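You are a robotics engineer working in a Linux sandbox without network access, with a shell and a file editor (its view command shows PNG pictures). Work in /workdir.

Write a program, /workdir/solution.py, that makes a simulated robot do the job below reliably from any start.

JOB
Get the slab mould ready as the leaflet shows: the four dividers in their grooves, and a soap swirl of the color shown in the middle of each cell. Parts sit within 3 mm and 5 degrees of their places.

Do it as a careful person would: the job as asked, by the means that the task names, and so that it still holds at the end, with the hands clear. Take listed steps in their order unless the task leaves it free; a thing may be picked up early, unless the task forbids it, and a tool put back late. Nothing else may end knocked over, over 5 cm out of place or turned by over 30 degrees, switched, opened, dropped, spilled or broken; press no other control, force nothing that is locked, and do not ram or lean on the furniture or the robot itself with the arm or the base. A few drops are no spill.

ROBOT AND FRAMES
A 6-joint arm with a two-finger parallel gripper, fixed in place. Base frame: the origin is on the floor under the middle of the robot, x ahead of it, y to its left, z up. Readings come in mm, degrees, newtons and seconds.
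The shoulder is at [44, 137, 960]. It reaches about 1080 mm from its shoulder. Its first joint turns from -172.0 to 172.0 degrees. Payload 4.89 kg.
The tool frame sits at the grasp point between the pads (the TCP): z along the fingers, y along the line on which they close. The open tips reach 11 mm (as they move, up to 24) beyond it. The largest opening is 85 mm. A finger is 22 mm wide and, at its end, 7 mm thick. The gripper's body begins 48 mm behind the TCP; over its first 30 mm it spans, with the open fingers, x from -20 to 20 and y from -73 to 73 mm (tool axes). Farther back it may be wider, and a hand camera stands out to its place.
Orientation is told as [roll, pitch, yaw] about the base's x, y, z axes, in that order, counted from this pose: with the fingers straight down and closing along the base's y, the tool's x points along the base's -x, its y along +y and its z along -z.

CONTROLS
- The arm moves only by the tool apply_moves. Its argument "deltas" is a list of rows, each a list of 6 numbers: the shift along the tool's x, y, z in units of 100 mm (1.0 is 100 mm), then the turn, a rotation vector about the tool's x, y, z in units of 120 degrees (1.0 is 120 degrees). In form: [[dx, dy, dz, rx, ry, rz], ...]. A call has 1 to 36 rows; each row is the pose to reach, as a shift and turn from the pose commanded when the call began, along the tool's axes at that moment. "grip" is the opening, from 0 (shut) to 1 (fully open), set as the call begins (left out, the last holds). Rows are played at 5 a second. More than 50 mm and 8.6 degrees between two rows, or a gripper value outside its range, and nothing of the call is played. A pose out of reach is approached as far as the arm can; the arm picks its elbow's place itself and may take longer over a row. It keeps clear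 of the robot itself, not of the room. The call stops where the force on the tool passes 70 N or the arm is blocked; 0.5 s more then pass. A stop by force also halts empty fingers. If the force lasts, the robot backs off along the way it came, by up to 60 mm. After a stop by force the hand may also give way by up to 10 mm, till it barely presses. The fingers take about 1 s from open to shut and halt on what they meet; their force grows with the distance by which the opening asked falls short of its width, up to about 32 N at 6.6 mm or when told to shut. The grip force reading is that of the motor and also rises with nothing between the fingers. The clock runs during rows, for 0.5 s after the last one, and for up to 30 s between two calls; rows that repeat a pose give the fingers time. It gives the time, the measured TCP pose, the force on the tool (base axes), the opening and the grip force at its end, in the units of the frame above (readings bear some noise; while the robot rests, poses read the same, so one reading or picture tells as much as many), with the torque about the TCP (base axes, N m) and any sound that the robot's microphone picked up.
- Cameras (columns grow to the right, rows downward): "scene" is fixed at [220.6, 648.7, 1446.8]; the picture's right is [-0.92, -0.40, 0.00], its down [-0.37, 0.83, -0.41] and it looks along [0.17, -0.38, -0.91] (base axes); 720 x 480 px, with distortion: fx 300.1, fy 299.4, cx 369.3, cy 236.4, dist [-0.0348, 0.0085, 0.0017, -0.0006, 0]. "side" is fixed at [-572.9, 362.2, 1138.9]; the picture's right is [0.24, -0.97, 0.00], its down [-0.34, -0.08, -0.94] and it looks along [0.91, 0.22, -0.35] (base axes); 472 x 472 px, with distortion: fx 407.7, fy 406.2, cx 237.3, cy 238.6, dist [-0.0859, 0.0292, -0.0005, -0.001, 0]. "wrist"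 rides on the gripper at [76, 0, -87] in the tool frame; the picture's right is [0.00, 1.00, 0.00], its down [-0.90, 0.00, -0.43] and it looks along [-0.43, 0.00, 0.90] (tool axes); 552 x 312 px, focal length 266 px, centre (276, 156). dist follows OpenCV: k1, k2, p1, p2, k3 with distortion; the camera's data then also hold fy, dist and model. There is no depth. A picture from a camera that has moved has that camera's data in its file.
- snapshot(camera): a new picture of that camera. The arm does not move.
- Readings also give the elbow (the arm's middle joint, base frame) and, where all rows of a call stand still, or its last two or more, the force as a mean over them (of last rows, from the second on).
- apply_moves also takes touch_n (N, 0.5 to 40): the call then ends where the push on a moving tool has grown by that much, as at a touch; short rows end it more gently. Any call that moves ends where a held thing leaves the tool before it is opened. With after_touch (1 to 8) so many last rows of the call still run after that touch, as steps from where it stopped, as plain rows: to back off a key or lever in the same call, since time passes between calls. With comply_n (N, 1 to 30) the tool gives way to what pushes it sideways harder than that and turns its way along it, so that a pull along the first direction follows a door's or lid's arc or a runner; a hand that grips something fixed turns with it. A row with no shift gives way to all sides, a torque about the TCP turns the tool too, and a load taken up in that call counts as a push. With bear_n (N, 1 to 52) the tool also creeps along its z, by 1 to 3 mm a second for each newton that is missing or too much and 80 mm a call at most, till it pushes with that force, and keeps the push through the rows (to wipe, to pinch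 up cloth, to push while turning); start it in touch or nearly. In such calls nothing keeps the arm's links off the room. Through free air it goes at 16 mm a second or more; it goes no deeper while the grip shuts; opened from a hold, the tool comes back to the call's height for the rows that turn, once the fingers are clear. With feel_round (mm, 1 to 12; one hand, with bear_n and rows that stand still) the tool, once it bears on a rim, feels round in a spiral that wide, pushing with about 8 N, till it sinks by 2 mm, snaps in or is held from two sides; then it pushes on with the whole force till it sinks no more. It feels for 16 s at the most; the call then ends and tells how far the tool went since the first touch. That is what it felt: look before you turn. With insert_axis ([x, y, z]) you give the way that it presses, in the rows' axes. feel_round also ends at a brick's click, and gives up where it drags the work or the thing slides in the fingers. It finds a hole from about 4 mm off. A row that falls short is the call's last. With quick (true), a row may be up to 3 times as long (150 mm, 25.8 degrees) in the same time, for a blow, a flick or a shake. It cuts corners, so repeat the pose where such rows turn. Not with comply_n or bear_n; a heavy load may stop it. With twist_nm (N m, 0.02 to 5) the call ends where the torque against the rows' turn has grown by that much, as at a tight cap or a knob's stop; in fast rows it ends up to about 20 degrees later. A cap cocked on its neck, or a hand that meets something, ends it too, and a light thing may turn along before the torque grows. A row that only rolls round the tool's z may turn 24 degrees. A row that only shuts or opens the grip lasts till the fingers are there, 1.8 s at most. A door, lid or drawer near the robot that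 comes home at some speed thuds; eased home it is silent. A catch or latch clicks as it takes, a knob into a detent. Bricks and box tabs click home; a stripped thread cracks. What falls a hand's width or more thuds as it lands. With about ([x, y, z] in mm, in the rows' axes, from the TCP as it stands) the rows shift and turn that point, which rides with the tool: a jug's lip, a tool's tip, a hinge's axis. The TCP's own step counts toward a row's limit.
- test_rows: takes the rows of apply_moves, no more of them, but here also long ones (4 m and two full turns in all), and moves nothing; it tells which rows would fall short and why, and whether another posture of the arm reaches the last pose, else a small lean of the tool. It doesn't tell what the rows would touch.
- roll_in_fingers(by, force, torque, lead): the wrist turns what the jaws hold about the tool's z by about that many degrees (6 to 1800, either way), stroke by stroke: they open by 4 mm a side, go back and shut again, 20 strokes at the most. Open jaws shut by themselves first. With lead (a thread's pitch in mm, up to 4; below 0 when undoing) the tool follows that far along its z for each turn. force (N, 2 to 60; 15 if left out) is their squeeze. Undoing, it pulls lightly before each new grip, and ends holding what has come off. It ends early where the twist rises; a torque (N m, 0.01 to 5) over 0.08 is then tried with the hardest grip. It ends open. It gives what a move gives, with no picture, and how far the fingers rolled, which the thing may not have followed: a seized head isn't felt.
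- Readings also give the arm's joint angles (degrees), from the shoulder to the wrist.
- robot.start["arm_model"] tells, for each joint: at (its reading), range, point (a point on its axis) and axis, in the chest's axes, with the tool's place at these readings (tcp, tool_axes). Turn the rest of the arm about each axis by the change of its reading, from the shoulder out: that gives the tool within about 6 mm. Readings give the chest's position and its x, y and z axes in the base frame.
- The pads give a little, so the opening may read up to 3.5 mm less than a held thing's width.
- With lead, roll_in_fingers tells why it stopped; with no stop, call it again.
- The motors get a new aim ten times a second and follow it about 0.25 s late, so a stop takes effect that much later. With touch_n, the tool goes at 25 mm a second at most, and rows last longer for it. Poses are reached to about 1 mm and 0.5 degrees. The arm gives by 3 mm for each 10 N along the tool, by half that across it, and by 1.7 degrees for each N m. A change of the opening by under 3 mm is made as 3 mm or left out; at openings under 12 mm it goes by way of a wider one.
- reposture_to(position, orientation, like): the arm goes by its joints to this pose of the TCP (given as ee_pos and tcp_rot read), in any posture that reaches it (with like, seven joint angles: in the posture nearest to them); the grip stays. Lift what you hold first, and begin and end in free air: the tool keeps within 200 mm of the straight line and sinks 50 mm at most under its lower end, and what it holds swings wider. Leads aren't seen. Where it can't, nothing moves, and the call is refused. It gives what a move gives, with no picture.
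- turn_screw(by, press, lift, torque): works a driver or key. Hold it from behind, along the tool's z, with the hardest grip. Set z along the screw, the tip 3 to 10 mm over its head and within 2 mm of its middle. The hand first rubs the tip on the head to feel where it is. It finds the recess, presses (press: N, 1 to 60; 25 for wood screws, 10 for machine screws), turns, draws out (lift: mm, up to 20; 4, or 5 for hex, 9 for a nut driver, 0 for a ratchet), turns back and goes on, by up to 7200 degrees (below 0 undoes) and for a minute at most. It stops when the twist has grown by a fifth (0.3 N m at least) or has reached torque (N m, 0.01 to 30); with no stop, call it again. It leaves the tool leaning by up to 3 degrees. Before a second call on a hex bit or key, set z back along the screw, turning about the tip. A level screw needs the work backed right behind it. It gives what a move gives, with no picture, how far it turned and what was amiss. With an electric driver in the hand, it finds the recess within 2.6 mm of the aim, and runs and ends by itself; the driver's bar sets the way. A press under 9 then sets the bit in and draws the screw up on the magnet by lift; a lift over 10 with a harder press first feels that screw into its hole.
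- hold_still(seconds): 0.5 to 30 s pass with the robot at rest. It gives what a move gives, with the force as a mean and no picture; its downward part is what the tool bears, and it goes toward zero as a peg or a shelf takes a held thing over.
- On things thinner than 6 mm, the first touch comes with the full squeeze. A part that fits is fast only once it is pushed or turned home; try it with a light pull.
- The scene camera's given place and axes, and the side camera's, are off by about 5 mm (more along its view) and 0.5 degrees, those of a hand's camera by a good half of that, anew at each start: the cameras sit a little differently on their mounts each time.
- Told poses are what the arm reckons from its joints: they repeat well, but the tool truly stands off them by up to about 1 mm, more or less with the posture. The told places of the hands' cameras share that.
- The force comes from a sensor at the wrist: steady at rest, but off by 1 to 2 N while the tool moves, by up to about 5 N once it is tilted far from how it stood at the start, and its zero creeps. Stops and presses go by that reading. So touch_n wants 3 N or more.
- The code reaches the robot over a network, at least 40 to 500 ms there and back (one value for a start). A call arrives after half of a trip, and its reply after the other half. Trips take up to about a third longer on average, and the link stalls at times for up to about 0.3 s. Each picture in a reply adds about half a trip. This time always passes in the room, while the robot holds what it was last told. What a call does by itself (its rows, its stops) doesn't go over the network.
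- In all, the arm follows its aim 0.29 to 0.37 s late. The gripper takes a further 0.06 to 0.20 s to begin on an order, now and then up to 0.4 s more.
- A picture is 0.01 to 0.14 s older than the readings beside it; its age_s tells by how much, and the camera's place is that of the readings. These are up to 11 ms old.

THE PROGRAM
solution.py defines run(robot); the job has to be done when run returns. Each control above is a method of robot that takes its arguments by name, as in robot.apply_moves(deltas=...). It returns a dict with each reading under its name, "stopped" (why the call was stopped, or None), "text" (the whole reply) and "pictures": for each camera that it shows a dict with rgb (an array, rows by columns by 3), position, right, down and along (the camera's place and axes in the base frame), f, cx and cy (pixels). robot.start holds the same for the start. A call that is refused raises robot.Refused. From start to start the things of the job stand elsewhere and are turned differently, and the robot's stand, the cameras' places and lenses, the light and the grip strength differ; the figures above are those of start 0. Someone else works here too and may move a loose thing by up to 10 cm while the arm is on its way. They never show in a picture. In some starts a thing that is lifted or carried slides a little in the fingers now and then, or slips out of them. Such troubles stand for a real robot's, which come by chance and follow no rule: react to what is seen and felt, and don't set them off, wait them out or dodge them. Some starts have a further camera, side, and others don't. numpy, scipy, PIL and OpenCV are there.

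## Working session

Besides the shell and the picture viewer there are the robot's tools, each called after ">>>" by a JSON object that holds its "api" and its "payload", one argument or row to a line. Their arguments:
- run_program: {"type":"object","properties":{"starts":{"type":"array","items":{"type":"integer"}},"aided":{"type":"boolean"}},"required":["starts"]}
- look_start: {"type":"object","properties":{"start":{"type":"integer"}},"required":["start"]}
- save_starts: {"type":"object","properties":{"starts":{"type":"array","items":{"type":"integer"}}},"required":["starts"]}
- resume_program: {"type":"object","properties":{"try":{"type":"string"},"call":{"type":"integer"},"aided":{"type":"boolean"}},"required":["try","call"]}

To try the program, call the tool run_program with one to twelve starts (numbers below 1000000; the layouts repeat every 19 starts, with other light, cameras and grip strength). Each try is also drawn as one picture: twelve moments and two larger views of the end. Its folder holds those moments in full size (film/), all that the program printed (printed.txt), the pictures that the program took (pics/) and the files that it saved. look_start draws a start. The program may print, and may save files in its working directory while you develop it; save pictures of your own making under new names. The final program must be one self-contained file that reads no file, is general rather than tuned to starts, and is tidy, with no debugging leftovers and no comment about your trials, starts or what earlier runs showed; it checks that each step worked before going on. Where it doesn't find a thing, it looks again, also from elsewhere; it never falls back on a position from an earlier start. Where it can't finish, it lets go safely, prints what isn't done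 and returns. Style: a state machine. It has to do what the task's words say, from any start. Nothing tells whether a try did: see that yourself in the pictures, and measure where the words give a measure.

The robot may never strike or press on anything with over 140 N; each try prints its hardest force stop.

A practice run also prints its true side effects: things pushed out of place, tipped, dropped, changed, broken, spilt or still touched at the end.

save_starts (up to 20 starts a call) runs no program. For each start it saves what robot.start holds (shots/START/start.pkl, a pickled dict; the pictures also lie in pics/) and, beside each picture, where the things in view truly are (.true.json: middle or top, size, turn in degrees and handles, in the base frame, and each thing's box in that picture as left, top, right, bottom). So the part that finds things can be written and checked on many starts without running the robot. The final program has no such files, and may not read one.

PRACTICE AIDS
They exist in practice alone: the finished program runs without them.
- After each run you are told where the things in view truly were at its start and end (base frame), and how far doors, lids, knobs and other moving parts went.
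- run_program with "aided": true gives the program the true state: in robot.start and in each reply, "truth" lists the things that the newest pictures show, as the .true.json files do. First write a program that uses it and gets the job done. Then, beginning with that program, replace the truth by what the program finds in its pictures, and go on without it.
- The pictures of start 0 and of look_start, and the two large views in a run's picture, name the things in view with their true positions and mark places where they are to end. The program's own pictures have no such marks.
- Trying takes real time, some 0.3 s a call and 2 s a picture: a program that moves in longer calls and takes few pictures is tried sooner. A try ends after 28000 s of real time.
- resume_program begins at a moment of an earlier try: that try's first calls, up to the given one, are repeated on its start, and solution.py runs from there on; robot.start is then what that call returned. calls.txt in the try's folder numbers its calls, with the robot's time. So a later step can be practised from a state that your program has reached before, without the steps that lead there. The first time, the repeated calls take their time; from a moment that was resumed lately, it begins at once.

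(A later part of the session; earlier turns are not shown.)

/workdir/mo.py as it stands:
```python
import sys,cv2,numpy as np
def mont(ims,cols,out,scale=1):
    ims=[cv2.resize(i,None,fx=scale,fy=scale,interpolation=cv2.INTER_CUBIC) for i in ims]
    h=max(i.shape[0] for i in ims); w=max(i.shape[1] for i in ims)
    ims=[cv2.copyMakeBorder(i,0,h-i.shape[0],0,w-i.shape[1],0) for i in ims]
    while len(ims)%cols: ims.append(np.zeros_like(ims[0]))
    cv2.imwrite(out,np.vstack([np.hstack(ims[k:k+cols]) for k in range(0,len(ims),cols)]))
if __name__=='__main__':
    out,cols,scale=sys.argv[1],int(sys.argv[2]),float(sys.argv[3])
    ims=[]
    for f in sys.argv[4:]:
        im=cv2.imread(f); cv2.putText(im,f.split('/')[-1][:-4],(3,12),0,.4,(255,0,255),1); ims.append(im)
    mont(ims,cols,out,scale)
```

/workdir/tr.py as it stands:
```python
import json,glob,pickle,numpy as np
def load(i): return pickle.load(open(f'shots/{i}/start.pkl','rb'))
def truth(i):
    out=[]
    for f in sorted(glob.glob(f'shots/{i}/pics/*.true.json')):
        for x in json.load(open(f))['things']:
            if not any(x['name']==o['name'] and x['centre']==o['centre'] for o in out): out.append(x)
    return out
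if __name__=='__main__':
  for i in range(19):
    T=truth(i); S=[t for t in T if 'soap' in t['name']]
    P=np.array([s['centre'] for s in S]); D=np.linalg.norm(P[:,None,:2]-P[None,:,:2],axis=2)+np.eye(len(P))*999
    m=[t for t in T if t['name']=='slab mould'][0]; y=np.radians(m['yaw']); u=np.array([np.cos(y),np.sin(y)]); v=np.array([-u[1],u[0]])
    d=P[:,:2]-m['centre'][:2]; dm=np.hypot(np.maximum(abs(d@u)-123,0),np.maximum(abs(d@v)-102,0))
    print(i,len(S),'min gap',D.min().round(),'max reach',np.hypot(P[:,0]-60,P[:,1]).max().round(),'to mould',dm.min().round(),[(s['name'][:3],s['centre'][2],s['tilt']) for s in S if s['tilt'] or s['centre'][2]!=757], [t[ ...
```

```bash
cd /workdir; cat > fit2.py <<'E'
import pickle,cv2,numpy as np,glob,re,sys
from scipy.ndimage import map_coordinates, gaussian_filter1d
from scipy.optimize import least_squares
from scipy.spatial.transform import Rotation as Rot
np.set_printoptions(precision=3,suppress=True,linewidth=170)
pics=[pickle.load(open(f,'rb'))['pictures']['wrist'] for f in sorted(glob.glob('runs/003_start0/0[0-8]*.pkl'))]
def cam(p,h):
    C=np.stack([p['right'],p['down'],p['along']],1); U,_,V=np.linalg.svd(C); C=U@V
    return p['position']+C@h[:3], C@Rot.from_rotvec(h[3:6],degrees=True).as_matrix()
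def proj(p,h,X):
    o,C=cam(p,h); d=(X-o)@C
    return p['f']*d[...,:2]/d[...,2:]+[p['cx']-.5,p['cy']-.5]
def model():
    P=[];N=[];K=[]
    for ax,(half,other,g) in enumerate(((114,93,30),(93,114,37))):
        for s in(-1,1):
            for t in np.arange(-other+8,other-7,4.):
                for kind,off in((0,0),(1,9),(2,-5)):
                    if abs(abs(t)-g)<5 and kind!=1: continue
                    p=np.zeros(2);p[ax]=s*(half+off);p[1-ax]=t;n=np.zeros(2);n[ax]=s
                    P.append(p);N.append(n);K.append(kind)
            for gs in(-1,1):
                for e in(-1,1):
                    for off in(-1.8,-3.2):
                        p=np.zeros(2);p[ax]=s*(half+off);p[1-ax]=gs*g+e*2.5;n=np.zeros(2);n[1-ax]=-e
                        P.append(p);N.append(n);K.append(3)
    return np.array(P),np.array(N),np.array(K)
P,N,K=model()
def world(m,P):
    c,s=np.cos(np.radians(m[2])),np.sin(np.radians(m[2]))
    return np.c_[m[0]+c*P[:,0]-s*P[:,1],m[1]+s*P[:,0]+c*P[:,1],np.full(len(P),m[3])]
def measure(p,h,m,r):
    a=proj(p,h,world(m,P)); T=np.c_[-N[:,1],N[:,0]]
    t=proj(p,h,world(m,P+T))-a; t/=np.linalg.norm(t,axis=1)[:,None]; n=np.c_[-t[:,1],t[:,0]]
    n*=np.sign(((proj(p,h,world(m,P+N))-a)*n).sum(1))[:,None]
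    s=np.arange(-r-3,r+3.01,.25); im=p['rgb'].astype(float)
    q=a[:,None]+s[None,:,None]*n[:,None]
    prof=np.stack([np.mean([map_coordinates(im[...,k],[q[...,1]+w*t[:,1:],q[...,0]+w*t[:,:1]],order=1,cval=np.nan) for w in(-1,0,1)],0) for k in range(3)],-1)
    f=np.where((K==1)[:,None],prof[...,0]-prof[...,2],np.where((K==2)[:,None],-prof[...,2],prof[...,2]))
    g=-gaussian_filter1d(f,3,axis=1,order=1)*4; ok=np.isfinite(g).all(1)&(np.nanmax(prof,axis=(1,2),initial=0)>0)&(np.nan_to_num(prof).max(2)[:,[0,-1]].min(1)>np.where(K==3,0,70))
    g=np.nan_to_num(g); g[:,:12]=0; g[:,-12:]=0; i=g.argmax(1).clip(1,len(s)-2); j=np.arange(len(i))
    off=s[i]+.25*.5*(g[j,i-1]-g[j,i+1])/(g[j,i-1]-2*g[j,i]+g[j,i+1]-1e-9)
    ok&=(g[j,i]>np.array([20,12,10,25])[K])&(abs(off)<r-.3)
    o,C=cam(p,h); c,sn=np.cos(np.radians(m[2])),np.sin(np.radians(m[2])); ol=np.array([[c,sn],[-sn,c]])@(o[:2]-m[:2])
    ok&=(K!=1)|(((ol-P)*N).sum(1)<-5)
    return ok,a+off[:,None]*n,n
x=np.r_[265,642,13,777,np.zeros(6),np.zeros(4)]
USE=eval(sys.argv[1])
def res(x,obs,pp=pics):
    out=[]
    for p,(ok,q,n) in zip(pp,obs):
        out.append((((q-proj(p,x[4:10],world(x[:4],P)))*n).sum(1)-x[10:][K])[ok&np.isin(K,USE)])
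    return out
for r in(12,8,4,2,2):
    obs=[measure(p,x[4:10],x[:4],r) for p in pics]
    x=least_squares(lambda x:np.r_[np.concatenate(res(x,obs)),(x[3]-777)*10,x[10:]*(.1 if r<4 else 100)],x,loss='soft_l1',f_scale=.3).x
    print(r,x,[round(float(np.median(abs(e))),2) for e in res(x,obs)],[len(e) for e in res(x,obs)])
for p,o in zip(pics,obs):
    f=lambda m:np.r_[res(np.r_[m,x[4:]],[o],[p])[0],(m-x[:4])*.01]
    s=least_squares(f,x[:4],loss='soft_l1',f_scale=.3)
    e=((o[1]-proj(p,x[4:10],world(s.x,P)))*o[2]).sum(1)
    print(s.x-x[:4],np.median(abs(s.fun)).round(2),[(int((o[0]&(K==k)).sum()),round(float(np.median(e[o[0]&(K==k)])),2)) for k in range(4)])
E
python3 fit2.py "[0,1,3]" 2>/dev/null;python3 fit2.py "[0,3]" 2>/dev/null
```

```text
12 [264.73  641.481  13.273 777.     -3.875   0.189  -0.942   0.175   0.079  -0.125  -0.001  -0.002   0.      0.001] [0.07, 0.22, 0.15, 0.12, 0.18, 0.33, 0.14, 0.05, 0.11] [287, 256, 183, 121, 261, 132, 139, 34, 250]
8 [264.733 641.48   13.276 777.     -3.881   0.224  -0.924   0.181   0.084  -0.133  -0.001  -0.002   0.      0.002] [0.08, 0.21, 0.17, 0.12, 0.19, 0.32, 0.15, 0.04, 0.11] [350, 263, 196, 133, 275, 148, 149, 32, 261]
4 [264.731 641.479  13.278 777.     -3.885   0.227  -0.922   0.183   0.085  -0.137  -0.001  -0.002   0.      0.002] [0.07, 0.21, 0.17, 0.12, 0.19, 0.32, 0.16, 0.04, 0.11] [350, 259, 199, 136, 277, 153, 150, 34, 256]
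2 [264.735 641.474  13.278 777.     -3.886   0.278  -0.846   0.199   0.086  -0.141  -0.057  -0.092   0.      0.202] [0.07, 0.22, 0.15, 0.11, 0.18, 0.31, 0.16, 0.06, 0.11] [350, 260, 202, 136, 277, 156, 150, 34, 257]
2 [264.735 641.475  13.278 777.     -3.885   0.277  -0.846   0.199   0.086  -0.141  -0.056  -0.092   0.      0.202] [0.08, 0.22, 0.15, 0.12, 0.18, 0.31, 0.16, 0.06, 0.11] [350, 260, 202, 136, 277, 156, 150, 34, 256]
[ 0.003 -0.076 -0.001  0.005] 0.07 [(178, -0.07), (140, -0.06), (178, -0.12), (32, 0.21)]
[0.176 0.18  0.021 0.149] 0.06 [(113, -0.07), (123, -0.07), (121, 0.22), (24, 0.34)]
[-0.211 -0.094 -0.021  0.061] 0.08 [(86, -0.0), (100, -0.11), (80, 0.53), (16, 0.17)]
[ 0.086 -0.032 -0.032  0.017] 0.05 [(78, -0.06), (48, -0.12), (70, 0.96), (10, 0.05)]
[ 0.203 -0.019  0.008  0.019] 0.05 [(114, -0.07), (131, -0.09), (158, 0.21), (32, 0.24)]
[-0.131 -0.222 -0.001 -0.009] 0.07 [(74, 0.01), (66, -0.16), (79, 0.15), (16, 0.09)]
[-0.094  0.074 -0.009 -0.029] 0.09 [(89, -0.0), (46, -0.15), (86, 0.46), (15, -0.0)]
[-0.045  0.115 -0.066 -0.201] 0.01 [(33, -0.06), (1, -0.09), (6, 0.43), (0, nan)]
[-0.025  0.079 -0.012  0.009] 0.08 [(111, -0.05), (121, -0.09), (122, 0.18), (24, 0.22)]
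12 [264.716 641.482  13.274 777.     -3.863   0.15   -0.919   0.171   0.078  -0.137  -0.002   0.      0.      0.001] [0.09, 0.23, 0.15, 0.11, 0.21, 0.28, 0.11, 0.03, 0.14] [147, 130, 90, 76, 134, 76, 94, 33, 127]
8 [264.724 641.48   13.273 777.     -3.872   0.19   -0.899   0.18    0.083  -0.144  -0.002   0.      0.      0.002] [0.09, 0.21, 0.19, 0.12, 0.22, 0.29, 0.12, 0.03, 0.13] [210, 138, 98, 86, 146, 85, 104, 32, 138]
4 [264.719 641.478  13.276 777.     -3.89    0.189  -0.897   0.18    0.089  -0.149  -0.002   0.      0.      0.002] [0.09, 0.22, 0.18, 0.13, 0.22, 0.29, 0.13, 0.03, 0.13] [210, 136, 100, 88, 146, 88, 104, 33, 135]
2 [264.729 641.474  13.276 777.     -3.884   0.244  -0.812   0.194   0.087  -0.154  -0.078   0.      0.      0.205] [0.08, 0.21, 0.17, 0.14, 0.18, 0.26, 0.14, 0.12, 0.14] [210, 137, 102, 88, 146, 90, 104, 33, 136]
2 [264.728 641.475  13.276 777.     -3.883   0.243  -0.812   0.194   0.087  -0.153  -0.078   0.      0.      0.205] [0.08, 0.21, 0.16, 0.14, 0.18, 0.26, 0.14, 0.12, 0.13] [210, 137, 102, 88, 146, 90, 104, 33, 135]
[ 0.006 -0.058  0.001 -0.058] 0.08 [(178, -0.06), (140, -0.05), (178, -0.11), (32, 0.2)]
[0.152 0.19  0.029 0.13 ] 0.08 [(113, -0.08), (123, -0.08), (121, 0.2), (24, 0.34)]
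[-0.23  -0.101 -0.03   0.071] 0.1 [(86, -0.06), (100, -0.18), (80, 0.43), (16, 0.16)]
[ 0.059 -0.005 -0.017  0.022] 0.05 [(78, -0.09), (48, -0.18), (70, 0.93), (10, 0.02)]
[ 0.218 -0.061  0.007  0.021] 0.04 [(114, -0.08), (131, -0.09), (158, 0.2), (32, 0.26)]
[-0.128 -0.182 -0.001 -0.014] 0.05 [(74, -0.07), (66, -0.22), (79, 0.07), (16, 0.1)]
[-0.087  0.034  0.001 -0.011] 0.07 [(89, -0.08), (46, -0.24), (86, 0.42), (15, -0.04)]
[ 0.055 -0.035 -0.047 -0.075] 0.01 [(33, -0.08), (1, -0.35), (6, 0.36), (0, nan)]
[-0.09   0.106 -0.021  0.006] 0.07 [(111, -0.09), (121, -0.12), (121, 0.13), (24, 0.18)]
```

```bash
cd /workdir; cat > sw1.py <<'E'
import pickle,cv2,numpy as np,glob
from scipy.spatial.transform import Rotation as Rot
from tr import truth
from mo import mont
h=np.array([-3.885,0.277,-0.846,0.199,0.086,-0.141])
def cam(p,h):
    C=np.stack([p['right'],p['down'],p['along']],1); U,_,V=np.linalg.svd(C); C=U@V
    return p['position']+C@h[:3], C@Rot.from_rotvec(h[3:6],degrees=True).as_matrix()
def proj(p,h,X):
    o,C=cam(p,h); d=(X-o)@C
    return p['f']*d[...,:2]/d[...,2:]+[p['cx']-.5,p['cy']-.5]
p=pickle.load(open('runs/003_start0/16_sw.pkl','rb'))['pictures']['wrist']
ims=[]
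for t in truth(0):
    if 'soap' in t['name']:
        g=np.arange(-25,25,.125); a,b=np.meshgrid(g,-g); y=np.radians(t['yaw'])
        X=np.stack([t['centre'][0]+a*np.cos(y)-b*np.sin(y),t['centre'][1]+a*np.sin(y)+b*np.cos(y),a*0+768],-1)
        uv=proj(p,h,X).astype(np.float32)
        ims.append(cv2.remap(p['rgb'][...,::-1],uv[...,0],uv[...,1],cv2.INTER_CUBIC))
mont(ims,3,'v/a.png')
E
python3 sw1.py
```

```text
(no output)
```

View /workdir/v/a.png

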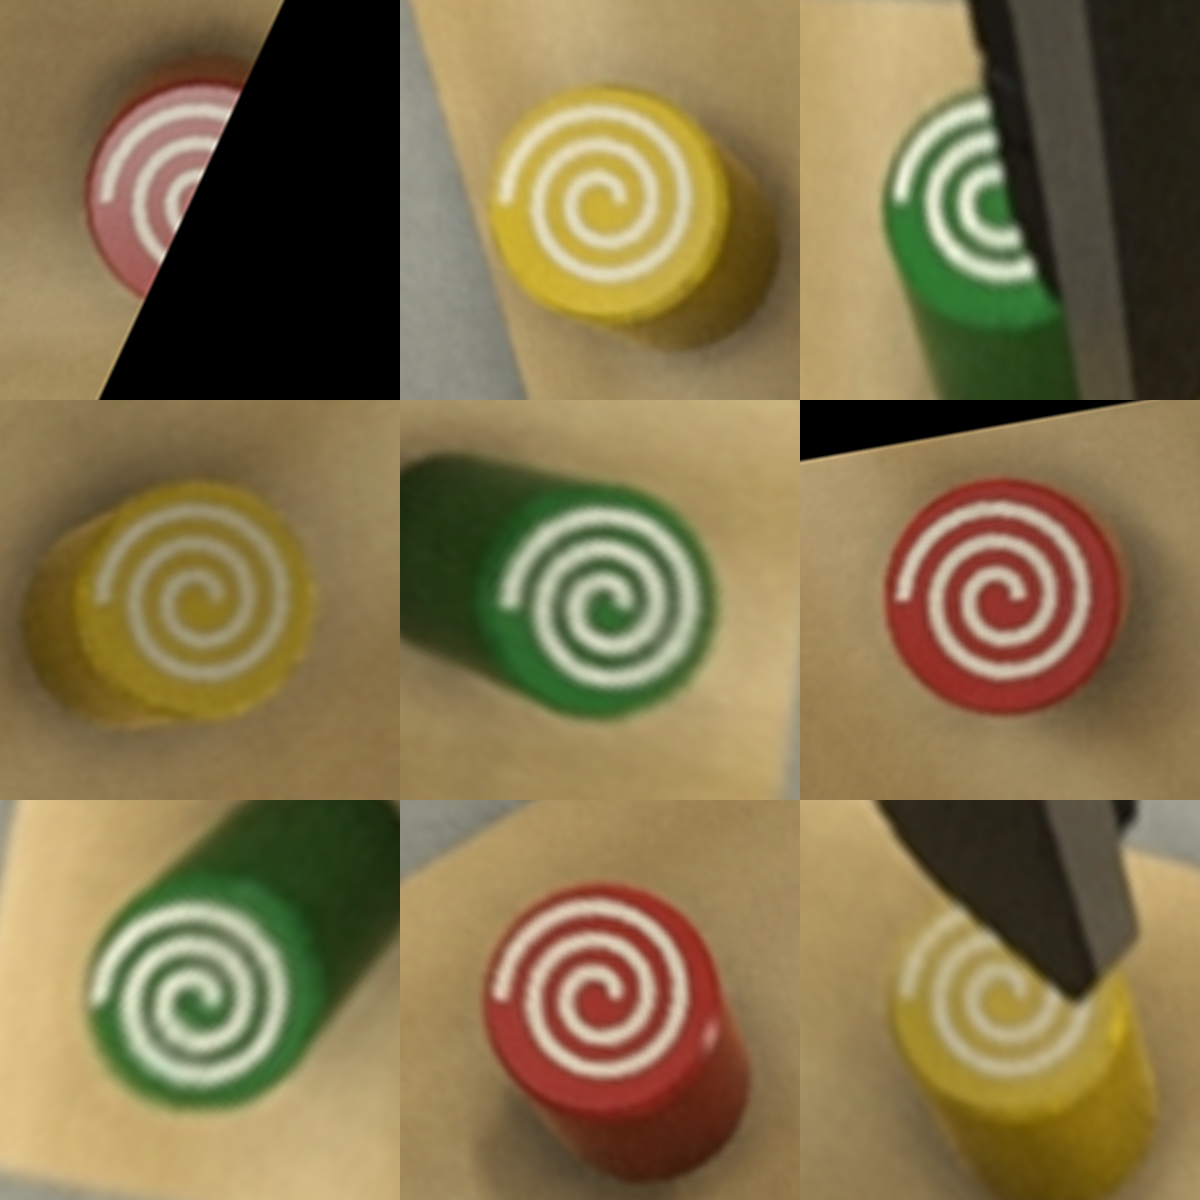

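```bash
cd /workdir; cat > col.py <<'E'
import numpy as np,cv2
from tr import *
def proj(p,X):
    d=(X-p['position'])@np.stack([p['right'],p['down'],p['along']],1); x,y=d[...,0]/d[...,2],d[...,1]/d[...,2]
    k1,k2,p1,p2,k3=p.get('dist',np.zeros(5)); r=x*x+y*y; g=1+k1*r+k2*r*r
    return np.stack([p['cx']+p['f']*(x*g+2*p1*x*y+p2*(r+2*x*x)),p['cy']+p.get('fy',p['f'])*(y*g+p1*(r+2*y*y)+2*p2*x*y)],-1)
ims=[]
for i in range(19):
    d=load(i); p=d['pictures']['scene']
    g=np.arange(0,1500,3.); X,Y=np.meshgrid(g-350,1150-g)
    uv=proj(p,np.stack([X,Y,X*0+760],-1)).astype(np.float32)
    im=cv2.remap(p['rgb'],uv[...,0],uv[...,1],cv2.INTER_LINEAR).astype(np.float32)+4
    L=np.log(im); w=L[...,0]-L[...,2]
    if i in(0,2,10,13,14,18): ims+= [im[...,::-1].clip(0,255).astype(np.uint8),cv2.applyColorMap(((w+.5)*128).clip(0,255).astype(np.uint8),cv2.COLORMAP_JET)]
from mo import mont
mont(ims,4,'v/a.png',.9)
E
python3 col.py
```

```text
(no output)
```

View /workdir/v/a.png

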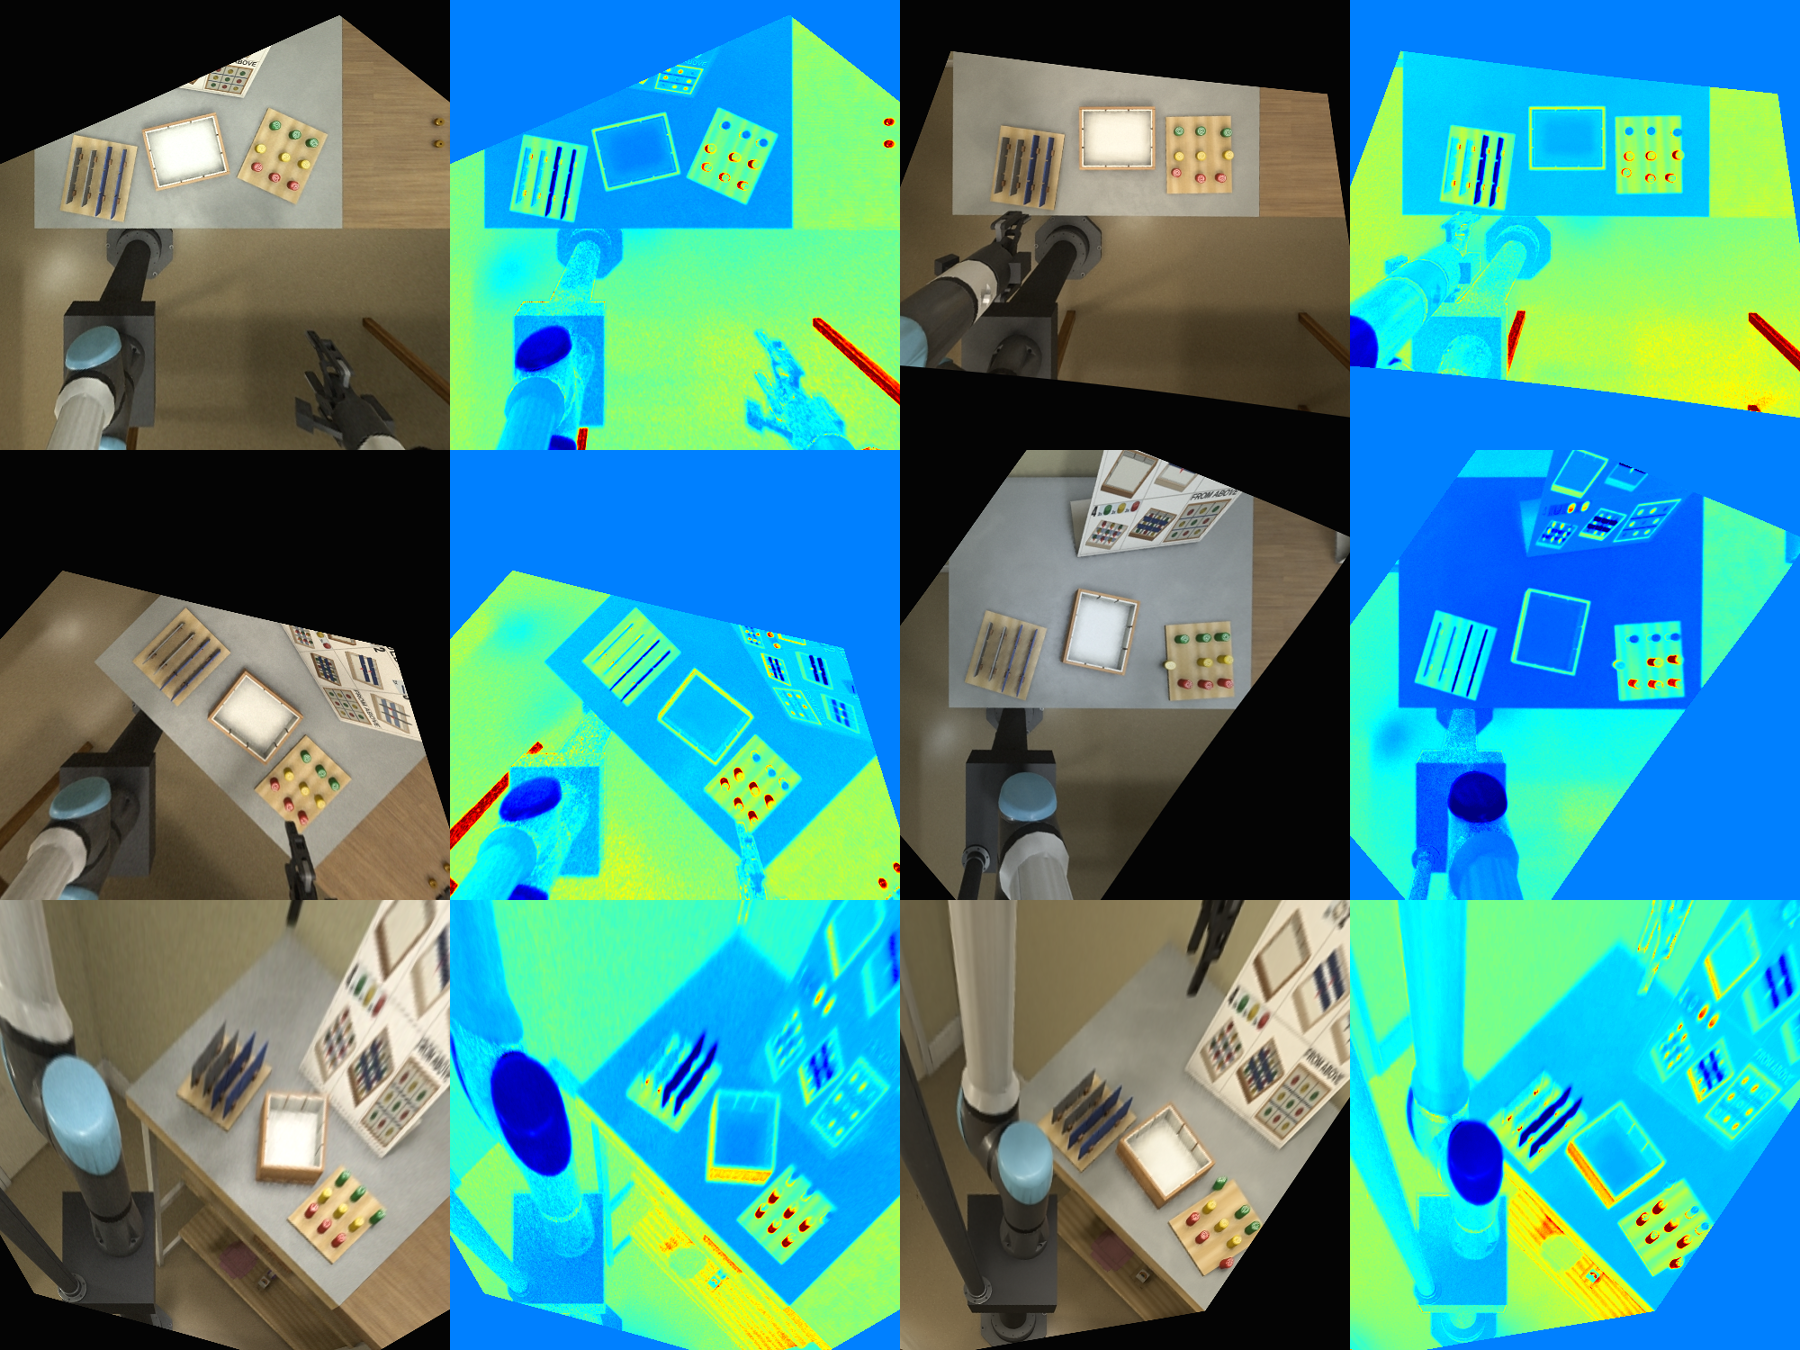

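```bash
mkdir -p /workdir/src; cd /workdir; cat > src/a_head.py <<'E'
"""Sets up the slab mould: four dividers into their grooves, a swirl into each cell.

Lengths are in mm and angles in degrees, in the robot's base frame unless said otherwise.
"""
from collections import Counter, namedtuple

import cv2
import numpy as np
from scipy.ndimage import gaussian_filter1d, map_coordinates
from scipy.optimize import least_squares
from scipy.spatial.transform import Rotation

# The kit. The mould's own axes are u (along its long side) and v.
TABLE = 740.0
BOARD = TABLE + 6.0
BOARD_HALF = (110.0, 130.0)
RIM = TABLE + 37.0
FLOOR = TABLE + 7.0
WALL_HALF = (114.0, 93.0)       # to the inner face of the wooden walls
WALL, LINER, GROOVE = 9.0, 5.0, 5.0
PITCH = (74.0, 60.0)            # of the cells
LENGTH = {"long": 226.0, "short": 184.0}
THICK, TALL = 4.0, 40.0
SWIRL_RADIUS, SWIRL_TALL = 15.0, 22.0

# The leaflet's view from above, with u to the right and v up.
PLAN = (("red", "yellow", "green"),
        ("yellow", "green", "red"),
        ("green", "red", "yellow"))

UP = np.array([0.0, 0.0, 1.0])


# ---------------------------------------------------------------- geometry

def heading(yaw):
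    return np.array([np.cos(np.radians(yaw)), np.sin(np.radians(yaw)), 0.0])


def bearing(vector):
    return float(np.degrees(np.arctan2(vector[1], vector[0])))


def wrap(angle, period=360.0):
    return (angle + period / 2) % period - period / 2


def unit(vector):
    return vector / np.linalg.norm(vector, axis=-1, keepdims=True)


def turn(rotvec):
    return Rotation.from_rotvec(rotvec, degrees=True).as_matrix()


def angle_between(a, b):
    return float(np.degrees(np.arccos(np.clip(unit(a) @ unit(b), -1, 1))))


def at_height(point, z):
    return np.array([point[0], point[1], z], float)


def gap(a, b):
    """Distance between two points as seen from above."""
    return float(np.hypot(a[0] - b[0], a[1] - b[1]))


def placed(pose, points):
    """Base-frame places of points given in the frame of a pose (x, y, z, yaw)."""
    return np.asarray(points, float) @ turn(UP * pose[3]).T + pose[:3]


def local(pose, points):
    return (np.asarray(points, float) - pose[:3]) @ turn(UP * pose[3])

E
cat > src/b_view.py <<'E'

# ---------------------------------------------------------------- pictures

class View:
    """A picture with its camera model; mount is a correction (shift, turn) of the told pose."""

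    def __init__(self, picture, mount=np.zeros(6), hidden=None):
        self.rgb = np.asarray(picture["rgb"], np.float32)
        axes = np.stack([picture["right"], picture["down"], picture["along"]], 1)
        self.told = np.array(picture["position"], float), Rotation.from_matrix(axes).as_matrix()
        self.focal = np.array([picture["f"], picture.get("fy", picture["f"])], float)
        self.middle = np.array([picture["cx"], picture["cy"]], float) - 0.5
        self.dist = np.array(picture.get("dist", np.zeros(5)), float)
        if hidden is not None:
            self.rgb = np.where(hidden[..., None], np.float32(np.nan), self.rgb)
        self.remount(mount)

    def remount(self, mount):
        origin, axes = self.told
        self.origin, self.axes = origin + axes @ mount[:3], axes @ turn(mount[3:])

    def project(self, points):
        d = (points - self.origin) @ self.axes
        depth = np.maximum(d[..., 2], 1e-3)
        x, y = np.clip(d[..., 0] / depth, -3, 3), np.clip(d[..., 1] / depth, -3, 3)
        if self.dist.any():
            k1, k2, p1, p2, k3 = self.dist
            r = np.minimum(x * x + y * y, 3.5)
            gain = 1 + r * (k1 + r * (k2 + r * k3))
            x, y = (x * gain + 2 * p1 * x * y + p2 * (r + 2 * x * x),
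                    y * gain + p1 * (r + 2 * y * y) + 2 * p2 * x * y)
        return np.stack([x, y], -1) * self.focal + self.middle

    def pixels(self, uv):
        """Colours at picture places; NaN outside the picture and on the hand."""
        return np.stack([map_coordinates(self.rgb[..., k], [uv[..., 1], uv[..., 0]],
                                         order=1, cval=np.nan) for k in range(3)], -1)

    def colours(self, points):
        return self.pixels(self.project(points))

    def plan(self, centre, reach, step):
        """The level plane through centre as a picture, with the place of each of its pixels."""
        ticks = np.arange(-int(reach / step), int(reach / step) + 1) * step
        x, y = np.meshgrid(ticks, ticks)
        places = np.stack([x, y, np.zeros_like(x)], -1) + centre
        uv = self.project(places).astype(np.float32)
        image = cv2.remap(self.rgb, uv[..., 0], uv[..., 1], cv2.INTER_LINEAR,
                          borderMode=cv2.BORDER_CONSTANT, borderValue=(np.nan,) * 3)
        return image, places


def tints(rgb):
    """Warmth (red over blue) and redness (red over green); neither depends on brightness."""
    r, g, b = np.moveaxis(np.log(np.maximum(rgb, 0) + 8.0), -1, 0)
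    return r - b, r - g


def find_outlines(view, centre, reach, half, flanks, step=3.0, count=1):
    """Rectangles whose outline is wood-coloured against flanks, given as (mm outward, weight).

    Returns (score, pose) pairs, best first."""
    image, _ = view.plan(centre, reach * 1.2, step)
    warmth = tints(image)[0]
    mid = warmth.shape[0] // 2
    best, best_yaw = np.full(warmth.shape, -9.0, np.float32), np.zeros(warmth.shape)

    def turned(values, yaw, border):
        matrix = cv2.getRotationMatrix2D((mid, mid), yaw, 1.0)
        return cv2.warpAffine(values, matrix, values.shape, borderValue=border)

    for yaw in np.arange(0.0, 180.0, 3.0):
        level = turned(warmth, yaw, np.nan)
        sides = []
        for axis in (0, 1):
            span = 2 * int(half[1 - axis] / step) + 1
            for sign in (-1, 1):
                contrast = sum(weight * np.nan_to_num(np.clip(
                    level - np.roll(level, -sign * round(out / step), 1 - axis), -0.35, 0.35))
                    for out, weight in flanks) / 0.35
                along = cv2.blur(contrast, (1, span) if axis == 0 else (span, 1))
                sides.append(np.roll(along, -sign * round(half[axis] / step), 1 - axis))
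        score = turned(0.7 * np.mean(sides, 0) + 0.3 * np.min(sides, 0), -yaw, -9.0)
        best_yaw[score > best] = yaw
        best = np.maximum(best, score)
    found = []
    for _ in range(count):
        row, col = np.unravel_index(best.argmax(), best.shape)
        place = centre + step * np.array([col - mid, row - mid, 0.0])
        found.append((float(best[row, col]), np.r_[place, best_yaw[row, col]]))
        cv2.circle(best, (int(col), int(row)), int(150 / step), -9.0, -1)
    return found


def find_mould(view, centre, reach, count=1):
    """Rough poses of things that look like the mould's rim, best first."""
    half = [h + WALL / 2 for h in WALL_HALF]
    found = find_outlines(view, at_height(centre, RIM), reach, half,
                          ((-9.0, 0.7), (12.0, 0.3)), count=count)
    return [(score, pose) for score, pose in found if score > 0.3]


def find_boards(view, centre, reach):
    """Rough poses of the board with the dividers and the one with the swirls, by name."""
    half = [h - 6.0 for h in BOARD_HALF]
    boards = {}
    for score, pose in find_outlines(view, at_height(centre, BOARD), reach, half,
                                     ((12.0, 1.0),), count=4):
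        if score < 0.3:
            break
        image = view.plan(at_height(pose, BOARD + 12.0), 105.0, 2.0)[0]
        warmth, redness = (t[np.isfinite(t)] for t in tints(image))
        if warmth.size < 2000:
            continue
        wood = np.percentile(warmth, 75)
        blue = np.mean(warmth < wood - 0.95)
        red = np.mean(redness > np.median(redness) + 0.4)
        green = np.mean(redness < np.median(redness) - 0.35)
        if blue > 0.02:
            boards.setdefault("dividers", pose)
        elif min(red, green) > 0.008:
            boards.setdefault("swirls", pose)
    return boards

E
cat > t_coarse.py <<'E'
import time,sys
exec(open('src/a_head.py').read()+open('src/b_view.py').read())
from tr import *
for i in range(19):
    d=load(i); T=truth(i)
    m=[t for t in T if t['name']=='slab mould'][0]
    dv=np.mean([t['centre'] for t in T if t['name'].endswith('divider')],0); sw=np.mean([t['centre'] for t in T if 'soap' in t['name']],0)
    for c in('scene','side'):
        v=View(d['pictures'][c]); t0=time.time()
        f=find_mould(v,np.array([400,400,0.]),600,3); b=find_boards(v,np.array([400,400,0.]),600)
        print(i,c,[(round(s,2),round(gap(p,m['centre'])),round(wrap(p[3]-m['yaw'],180))) for s,p in f],{k:round(gap(p,dv if k=='dividers' else sw)) for k,p in b.items()},round(time.time()-t0,1))
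E
python3 t_coarse.py
```

```text
0 scene [(0.8, 4, -1)] {'swirls': 6, 'dividers': 5} 0.7
0 side [(0.49, 4, -1)] {'swirls': 14, 'dividers': 4} 0.7
1 scene [(0.77, 4, 1)] {'swirls': 12} 0.7
1 side [(0.43, 1, 1)] {'swirls': 1, 'dividers': 1} 0.7
2 scene [(0.97, 6, 0)] {'swirls': 6, 'dividers': 4} 0.7
2 side [(0.54, 24, 0), (0.35, 240, 84), (0.32, 363, 0)] {'swirls': 13} 0.7
3 scene [(0.53, 11, 0)] {'swirls': 15} 0.7
3 side [(0.42, 10, 0)] {'dividers': 11, 'swirls': 29} 0.7
4 scene [(0.65, 10, 1)] {'swirls': 9} 0.7
4 side [(0.43, 29, 1), (0.3, 237, -14)] {'swirls': 14} 0.7
5 scene [(0.61, 8, 0), (0.38, 298, -15)] {'swirls': 7} 0.7
5 side [(0.41, 9, 0)] {'dividers': 9, 'swirls': 25} 0.7
6 scene [(0.64, 15, -1)] {'swirls': 24} 0.7
6 side [(0.48, 19, 2)] {'swirls': 16} 0.7
7 scene [(0.62, 12, 0)] {'swirls': 11, 'dividers': 6} 0.7
7 side [(0.34, 19, 0)] {'swirls': 13, 'dividers': 22} 0.7
8 scene [(0.79, 4, -1)] {'swirls': 9, 'dividers': 5} 0.7
8 side [(0.61, 11, -1)] {'swirls': 11, 'dividers': 16} 0.7
9 scene [(0.78, 7, 0)] {'swirls': 8, 'dividers': 6} 0.7
9 side [(0.32, 13, 0)] {'swirls': 14} 0.7
10 scene [(0.84, 9, -1)] {'swirls': 12} 0.7
10 side [(0.5, 5, -1)] {'swirls': 8, 'dividers': 10} 0.6
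11 scene [(0.69, 1, -1)] {'swirls': 4} 0.6
11 side [(0.49, 16, -1), (0.37, 256, -22)] {'swirls': 9, 'dividers': 11} 0.6
12 scene [(0.83, 4, 0)] {'swirls': 9, 'dividers': 7} 0.6
12 side [] {'swirls': 5} 0.6
13 scene [(0.76, 3, 0)] {'swirls': 1} 0.7
13 side [(0.42, 266, -6), (0.38, 6, 0)] {'swirls': 6} 0.7
14 scene [(0.35, 11, 1)] {'swirls': 8} 0.6
14 side [(0.46, 18, 1)] {'swirls': 11} 0.6
15 scene [(0.85, 9, 1)] {'swirls': 8} 0.7
15 side [(0.41, 11, 1)] {'swirls': 11} 0.7
16 scene [(0.79, 11, 0)] {'swirls': 13, 'dividers': 9} 0.7
16 side [(0.34, 7, 0)] {'swirls': 4} 0.7
17 scene [(0.72, 7, 0)] {'swirls': 6} 0.6
17 side [(0.58, 16, 0)] {'swirls': 5, 'dividers': 21} 0.7
18 scene [(0.42, 9, -1)] {'swirls': 4, 'dividers': 4} 0.7
18 side [(0.39, 8, -1), (0.31, 211, -88)] {'swirls': 6} 0.7
```

```bash
cd /workdir; cat > t_coarse2.py <<'E'
import time,sys
exec(open('src/a_head.py').read()+open('src/b_view.py').read())
from tr import *
for i in range(19):
    d=load(i); T=truth(i)
    dv=np.mean([t['centre'] for t in T if t['name'].endswith('divider')],0); sw=np.mean([t['centre'] for t in T if 'soap' in t['name']],0)
    for c in('scene',):
        v=View(d['pictures'][c]); out=[]
        for score,pose in find_outlines(v,np.array([400,400,BOARD]),600,[104,124],((12.,1.),),count=4):
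            image = v.plan(at_height(pose, BOARD + 12.0), 105.0, 2.0)[0]
            w, r = (t[np.isfinite(t)] for t in tints(image))
            out.append('%s %.2f b%.2f r%.2f g%.2f'%('DIV' if gap(pose,dv)<50 else 'SW ' if gap(pose,sw)<50 else '-- ',score,np.percentile(w,75)-np.percentile(w,2),np.percentile(r,99)-np.median(r),np.median(r)-np.percentile(r,1)))
        print(i,' | '.join(out))
E
python3 t_coarse2.py
```

```text
0 SW  0.92 b0.47 r0.65 g0.52 | --  0.89 b0.06 r0.21 g0.01 | DIV 0.79 b0.98 r0.14 g0.29 | --  0.25 b0.39 r0.31 g0.12
1 DIV 0.82 b0.94 r0.12 g0.27 | SW  0.81 b0.49 r0.70 g0.56 | --  0.74 b0.09 r0.23 g0.03 | --  0.29 b0.34 r0.28 g0.11
2 --  1.00 b0.06 r0.23 g0.02 | SW  0.90 b0.50 r0.59 g0.47 | DIV 0.83 b1.03 r0.16 g0.29 | --  0.24 b0.05 r0.02 g0.02
3 --  0.96 b0.05 r0.22 g0.02 | SW  0.93 b0.48 r0.77 g0.54 | DIV 0.85 b0.78 r0.09 g0.21 | --  0.25 b0.07 r0.04 g0.03
4 SW  0.82 b0.47 r0.82 g0.63 | --  0.74 b0.03 r0.23 g0.01 | DIV 0.72 b0.76 r0.09 g0.20 | --  0.29 b0.04 r0.02 g0.02
5 DIV 0.85 b0.78 r0.10 g0.20 | --  0.73 b0.06 r0.25 g0.04 | SW  0.72 b0.47 r0.84 g0.41 | --  0.29 b0.07 r0.02 g0.03
6 DIV 0.81 b0.73 r0.09 g0.20 | SW  0.74 b0.46 r0.82 g0.42 | --  0.70 b0.04 r0.21 g0.02 | --  0.23 b0.05 r0.03 g0.03
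7 SW  0.73 b0.47 r0.81 g0.50 | DIV 0.63 b1.00 r0.17 g0.29 | --  0.40 b0.13 r0.27 g0.05 | --  0.34 b0.40 r0.42 g0.12
8 --  0.77 b0.10 r0.18 g0.01 | SW  0.72 b0.41 r0.58 g0.36 | DIV 0.67 b1.08 r0.18 g0.31 | --  0.27 b0.38 r0.28 g0.13
9 SW  0.88 b0.49 r0.65 g0.44 | --  0.82 b0.15 r0.23 g0.01 | DIV 0.64 b1.11 r0.20 g0.31 | --  0.38 b0.05 r0.03 g0.03
10 SW  0.89 b0.48 r0.80 g0.51 | DIV 0.86 b0.79 r0.10 g0.20 | --  0.85 b0.04 r0.23 g0.02 | --  0.32 b0.35 r0.27 g0.06
11 SW  0.82 b0.48 r0.81 g0.59 | DIV 0.80 b0.81 r0.10 g0.23 | --  0.51 b0.02 r0.23 g0.01 | --  0.39 b0.10 r0.33 g0.04
12 SW  0.92 b0.44 r0.53 g0.44 | --  0.92 b0.01 r0.22 g0.01 | DIV 0.60 b1.21 r0.24 g0.35 | --  0.26 b0.16 r0.03 g0.05
13 SW  0.88 b0.47 r0.84 g0.61 | DIV 0.85 b0.73 r0.08 g0.19 | --  0.81 b0.02 r0.21 g0.02 | --  0.30 b0.15 r0.33 g0.11
14 SW  0.59 b0.47 r0.84 g0.58 | --  0.37 b0.11 r0.24 g0.02 | DIV 0.37 b0.84 r0.19 g0.20 | --  0.36 b0.62 r0.05 g0.20
15 SW  0.86 b0.47 r0.78 g0.56 | DIV 0.84 b0.73 r0.09 g0.19 | --  0.52 b0.03 r0.23 g0.01 | --  0.28 b0.36 r0.24 g0.04
16 SW  0.89 b0.47 r0.58 g0.47 | --  0.82 b0.05 r0.22 g0.01 | DIV 0.60 b1.08 r0.19 g0.30 | --  0.31 b0.07 r0.19 g0.01
17 SW  0.85 b0.48 r0.78 g0.49 | DIV 0.82 b0.87 r0.11 g0.23 | --  0.80 b0.06 r0.21 g0.02 | --  0.25 b0.05 r0.02 g0.02
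18 SW  0.51 b0.48 r0.82 g0.61 | --  0.45 b0.11 r0.29 g0.02 | DIV 0.42 b1.02 r0.21 g0.27 | --  0.30 b1.01 r0.15 g0.48
```

```bash
cd /workdir; python3 - <<'E'
s=open('src/b_view.py').read()
a=s.index('        wood = np.percentile(warmth, 75)'); b=s.index('    return boards')
s=s[:a]+'''        blue = np.percentile(warmth, 75) - np.percentile(warmth, 2)
        green, red = np.abs(np.percentile(redness, [1, 99]) - np.median(redness))
        if red > 0.42 and green > 0.28:
            boards.setdefault("swirls", pose)
        elif blue > 0.64 and green < 0.42:
            boards.setdefault("dividers", pose)
'''+s[b:]
open('src/b_view.py','w').write(s)
E
cat > src/c_mould.py <<'E'

# ---------------------------------------------------------------- edges, and the mould

Edges = namedtuple("Edges", "points seen normals")


def edge_profiles(view, points, tangents, outward, reach):
    """Colour profiles across model edges: the steps (px), profiles, picture places and normals."""
    uv = view.project(points)
    along = unit(view.project(points + tangents) - uv + 1e-9)
    normals = along[:, ::-1] * [-1, 1]
    normals *= np.sign(((view.project(points + outward) - uv) * normals).sum(1))[:, None]
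    steps = np.arange(-reach - 3.0, reach + 3.01, 0.25)
    line = uv[:, None] + steps[:, None] * normals[:, None]
    profiles = np.mean([view.pixels(line + k * along[:, None]) for k in (-1, 0, 1)], 0)
    return steps, profiles, uv, normals


def slope(profiles):
    return 4 * gaussian_filter1d(profiles, 3, axis=1, order=1)


def peaks(steps, strength):
    """Sub-pixel place and height of each row's highest peak; the height is 0 if there is none."""
    inner = np.nan_to_num(strength[:, 11:-11])
    rows, top = np.arange(len(inner)), inner.argmax(1)
    k = top.clip(1, inner.shape[1] - 2)
    a, b, c = inner[rows, k - 1], inner[rows, k], inner[rows, k + 1]
    shift = np.clip(0.5 * (a - c) / np.minimum(a - 2 * b + c, -1e-9), -1, 1)
    clear = (top == k) & np.isfinite(strength[:, 11:-11]).all(1)
    return steps[11 + k] + 0.25 * shift, b * clear


def misfit(view, pose, edges):
    """Distances in pixels from the seen edges to those of a model at pose."""
    return ((edges.seen - view.project(placed(pose, edges.points))) * edges.normals).sum(1)


def rim_model():
    """Points and outward normals of the seam between liner and wood, and of the walls' outside."""
    points, normals, outer = [], [], []
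    for axis in (0, 1):
        for sign in (-1, 1):
            normal = sign * np.eye(3)[axis]
            for t in np.arange(8.0 - WALL_HALF[1 - axis], WALL_HALF[1 - axis] - 7.0, 4.0):
                if abs(abs(t) - PITCH[1 - axis] / 2) > 6:
                    for out in (0.0, WALL):
                        points.append(normal * (WALL_HALF[axis] + out) + t * np.eye(3)[1 - axis])
                        normals.append(normal)
                        outer.append(out > 0)
    return np.array(points), np.array(normals), np.array(outer)


def rim_edges(view, pose, reach):
    points, normals, outer = rim_model()
    outward = normals @ turn(UP * pose[3]).T
    steps, profiles, uv, across = edge_profiles(
        view, placed(pose, points), np.cross(UP, outward), outward, reach)
    rise = slope(profiles)
    warming = slope(tints(profiles)[0])
    strength = np.where(outer[:, None], (rise[..., 2] - rise[..., 0]) * (warming < -0.02),
                        -rise[..., 2] * (warming > 0.02))
    offset, height = peaks(steps, strength)
    against_table = ((local(pose, view.origin) - points) * normals).sum(1) < -5
    good = (height > np.where(outer, 7.0, 14.0)) & (against_table | ~outer)
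    return Edges(points[good], (uv + offset[:, None] * across)[good], across[good])


def fit_mould(view, guess):
    """The mould's exact pose near guess and the edges that show it, or None."""
    pose = at_height(guess, RIM).tolist() + [guess[3]]
    pose = np.array(pose)
    for reach in (10, 5, 3, 2):
        edges = rim_edges(view, pose, reach)
        if len(edges.points) < 40:
            return None
        pose = least_squares(lambda p: np.r_[misfit(view, p, edges), 0.3 * (p[2] - RIM)],
                             pose, loss="cauchy", f_scale=reach / 6).x
    near = np.abs(misfit(view, pose, edges)) < 0.7
    on_ends = np.abs(edges.points[:, 0]) >= WALL_HALF[0]
    if near.mean() < 0.7 or min((near & on_ends).sum(), (near & ~on_ends).sum()) < 12:
        return None
    return pose, Edges(*(field[near] for field in edges))


def calibrate(sights):
    """The hand camera's mount error from (view, mould pose, edges) of one resting mould.

    Returns the mount, the mould's pose and the worst view's misfit in pixels."""
    def misfits(x):
        for view, _, _ in sights:
            view.remount(x[3:])
        pose = np.array([x[0], x[1], RIM, x[2]])
        return [misfit(view, pose, edges) for view, _, edges in sights]

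    first = np.r_[sights[0][1][[0, 1, 3]], np.zeros(6)]
    x = least_squares(lambda x: np.concatenate(misfits(x)), first, loss="soft_l1", f_scale=0.4).x
    return x[3:], np.array([x[0], x[1], RIM, x[2]]), max(np.median(np.abs(m)) for m in misfits(x))

E
cat > src/f_arm.py <<'E'

# ---------------------------------------------------------------- the arm

FINGERS_DOWN = np.diag([-1.0, 1.0, -1.0])
FIRST_AXIS = np.array([60.0, 0.0, 960.0])
FULL_OPENING = 85.0


def tool_axes(yaw, swing=np.zeros(3)):
    """Axes of a tool that heads along yaw, its camera behind it, then swung off the vertical."""
    return turn(swing) @ turn(UP * yaw) @ FINGERS_DOWN


def swing_between(a, b):
    """The shortest turn from direction a to direction b, as a rotation vector."""
    return unit(np.cross(a, b) + 1e-12) * angle_between(a, b)


def leaning(yaw, lean):
    """The swing that makes the fingers point ahead along yaw by lean."""
    return heading(yaw - 90) * lean


def arm_posture(place, axes):
    """The first joint's angle and the stretch from shoulder to wrist at this tool pose."""
    wrist = place - 242.0 * axes[:, 2] - FIRST_AXIS
    swivel = bearing(wrist) - np.degrees(np.arcsin(133.3 / max(np.hypot(*wrist[:2]), 140.0)))
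    wrist = wrist - 100.0 * unit(np.cross(axes[:, 2], heading(swivel + 90)))
    return swivel, float(np.hypot(wrist @ heading(swivel), wrist[2]))


def outward(place):
    """The heading that points away from the robot at place."""
    return arm_posture(at_height(place, RIM), FINGERS_DOWN)[0]


def nearest_yaw(yaw, towards, period=180.0):
    return towards + wrap(yaw - towards, period)


def in_reach(place, axes):
    return arm_posture(place, axes)[1] < 803.0


class Arm:
    """Moves the tool along straight legs and keeps track of its commanded pose."""

    def __init__(self, robot):
        self.robot = robot
        self.reply = robot.start
        self.place, self.axes = self.measured()

    def measured(self):
        turned = Rotation.from_euler("xyz", self.reply["tcp_rot"], degrees=True).as_matrix()
        return np.array(self.reply["ee_pos"], float), turned @ FINGERS_DOWN

    @property
    def opening(self):
        return self.reply["grip_width"]

    @property
    def force(self):
        return np.array(self.reply["ft_force"], float)

    @staticmethod
    def parameters(place, axes):
        """Place, swing and yaw, with the yaw on the branch that the last joint can take."""
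        swing = swing_between(-UP, axes[:, 2])
        yaw = bearing(-(turn(-swing) @ axes[:, 0]))
        return np.r_[place, swing, nearest_yaw(yaw, arm_posture(place, axes)[0], 360.0)]

    def go(self, *legs, step=40.0, grip=None, rest=1, **options):
        """Goes through the (place, axes) legs; returns whether it got to the end unstopped."""
        here, poses = self.parameters(self.place, self.axes), []
        for place, axes in legs:
            there = self.parameters(np.asarray(place, float), axes)
            change = there - here
            count = max(np.linalg.norm(change[:3]) / step,
                        (np.linalg.norm(change[3:6]) + abs(change[6])) / 8.0, 1.0)
            for share in np.linspace(0, 1, int(np.ceil(count - 1e-6)) + 1)[1:]:
                between = here + share * change
                poses.append((between[:3], tool_axes(between[6], between[3:6])))
            here = there
        poses += poses[-1:] * rest
        if grip is not None:
            options["grip"] = float(np.clip(grip / FULL_OPENING, 0, 1))
        return all(self.play(poses[k:k + 36], options) for k in range(0, len(poses), 36))

    def play(self, poses, options):
        rows = [np.r_[(place - self.place) @ self.axes / 100,
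                      Rotation.from_matrix(self.axes.T @ axes).as_rotvec(degrees=True) / 120].tolist()
                for place, axes in poses]
        self.reply = self.robot.apply_moves(deltas=rows, **options)
        place, axes = self.measured()
        self.place, self.axes = poses[-1]
        arrived = not self.reply["stopped"] and np.linalg.norm(place - self.place) < 5
        if not arrived:
            self.place, self.axes = place, axes
        return arrived

    def shift(self, vector, **options):
        return self.go((self.place + vector, self.axes), **options)

    def set_grip(self, opening, rest=5):
        self.shift(np.zeros(3), grip=opening, rest=rest)

E
cat > exp1.py <<'E'

def run(robot):
    arm=Arm(robot); mount=np.zeros(6)
    np.set_printoptions(precision=2,suppress=True,linewidth=170)
    def look():
        r=robot.snapshot(camera='wrist'); look.truth=r.get('truth'); return View(r['pictures']['wrist'],mount)
    def log(tag):
        r=arm.reply; print(tag,'cmd',arm.place,'ee',r['ee_pos'],r['tcp_rot'],'F',r['ft_force'],r['torque'],r['grip_width'],r['grasp_force'],r['stopped'],r['time'])
    T=robot.start['truth']
    m=[t for t in T if t['name']=='slab mould'][0]; pose=np.r_[m['centre'][:2],RIM,m['yaw']].astype(float)
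    y0=nearest_yaw(pose[3],outward(pose),90); sights=[]
    for dy,z,back,side in((0,1000,20,0),(0,890,50,0),(90,890,50,0),(90,980,20,50),(-90,980,20,50),(-90,890,50,0)):
        arm.go((at_height(pose,z)-back*heading(y0+dy)+side*heading(y0+dy+90),tool_axes(y0+dy))); log('cal')
        v=look(); f=fit_mould(v,pose); print(f[0],len(f[1].points)); sights.append((v,*f))
    mount,pose,e=calibrate(sights); print('mount',mount,pose,e)
    y=nearest_yaw(pose[3],outward(pose),90)
    arm.go((at_height(pose,830)-20*heading(y),tool_axes(y)))
    for o in(85,60,45,30,16,0):
        arm.set_grip(o); log('grip'); look()
    D=sorted([t for t in T if t['name'].endswith('divider')],key=lambda t:t['name'])
    for t,(ax,off) in zip(D,((0,30),(0,-30),(1,37),(1,-37))):
        c=np.array(t['centre'],float); y=nearest_yaw(t['yaw'],outward(c))
        arm.go((at_height(arm.place,900),arm.axes),(at_height(c,890)-30*heading(y),tool_axes(y)),grip=60); log('over')
        look()
        arm.go((at_height(c,830),tool_axes(y)),(at_height(c,792),tool_axes(y)),grip=22); log('down')
        arm.set_grip(0); log('shut'); look()
        arm.shift(UP*60); log('lifted'); look()
        yy=nearest_yaw(pose[3]+90*ax,outward(pose)); p=np.zeros(3); p[1-ax]=off
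        arm.go((at_height(arm.place,880),arm.axes),(at_height(placed(pose,p),880),tool_axes(yy))); log('hover')
        f=fit_mould(look(),pose); print('fit',f and f[0],f and len(f[1].points))
        if f: pose=f[0]
        arm.go((at_height(placed(pose,p),827),tool_axes(nearest_yaw(pose[3]+90*ax,yy)))); log('low')
        f=fit_mould(look(),pose); print('fit',f and f[0],f and len(f[1].points))
        ok=arm.shift(-UP*10,step=1,touch_n=4); log('enter'); print(arm.reply['text'])
        if ok: ok=arm.shift(-UP*30,step=2,touch_n=6); log('seat'); print(arm.reply['text'])
        look(); print([q for q in look.truth if 'soap' not in q['name']])
        arm.set_grip(18); log('open')
        arm.shift(UP*100); look(); print([q for q in look.truth if 'soap' not in q['name']])
E
cat src/a_head.py src/b_view.py src/c_mould.py src/f_arm.py exp1.py > solution.py
```

```text
(no output)
```

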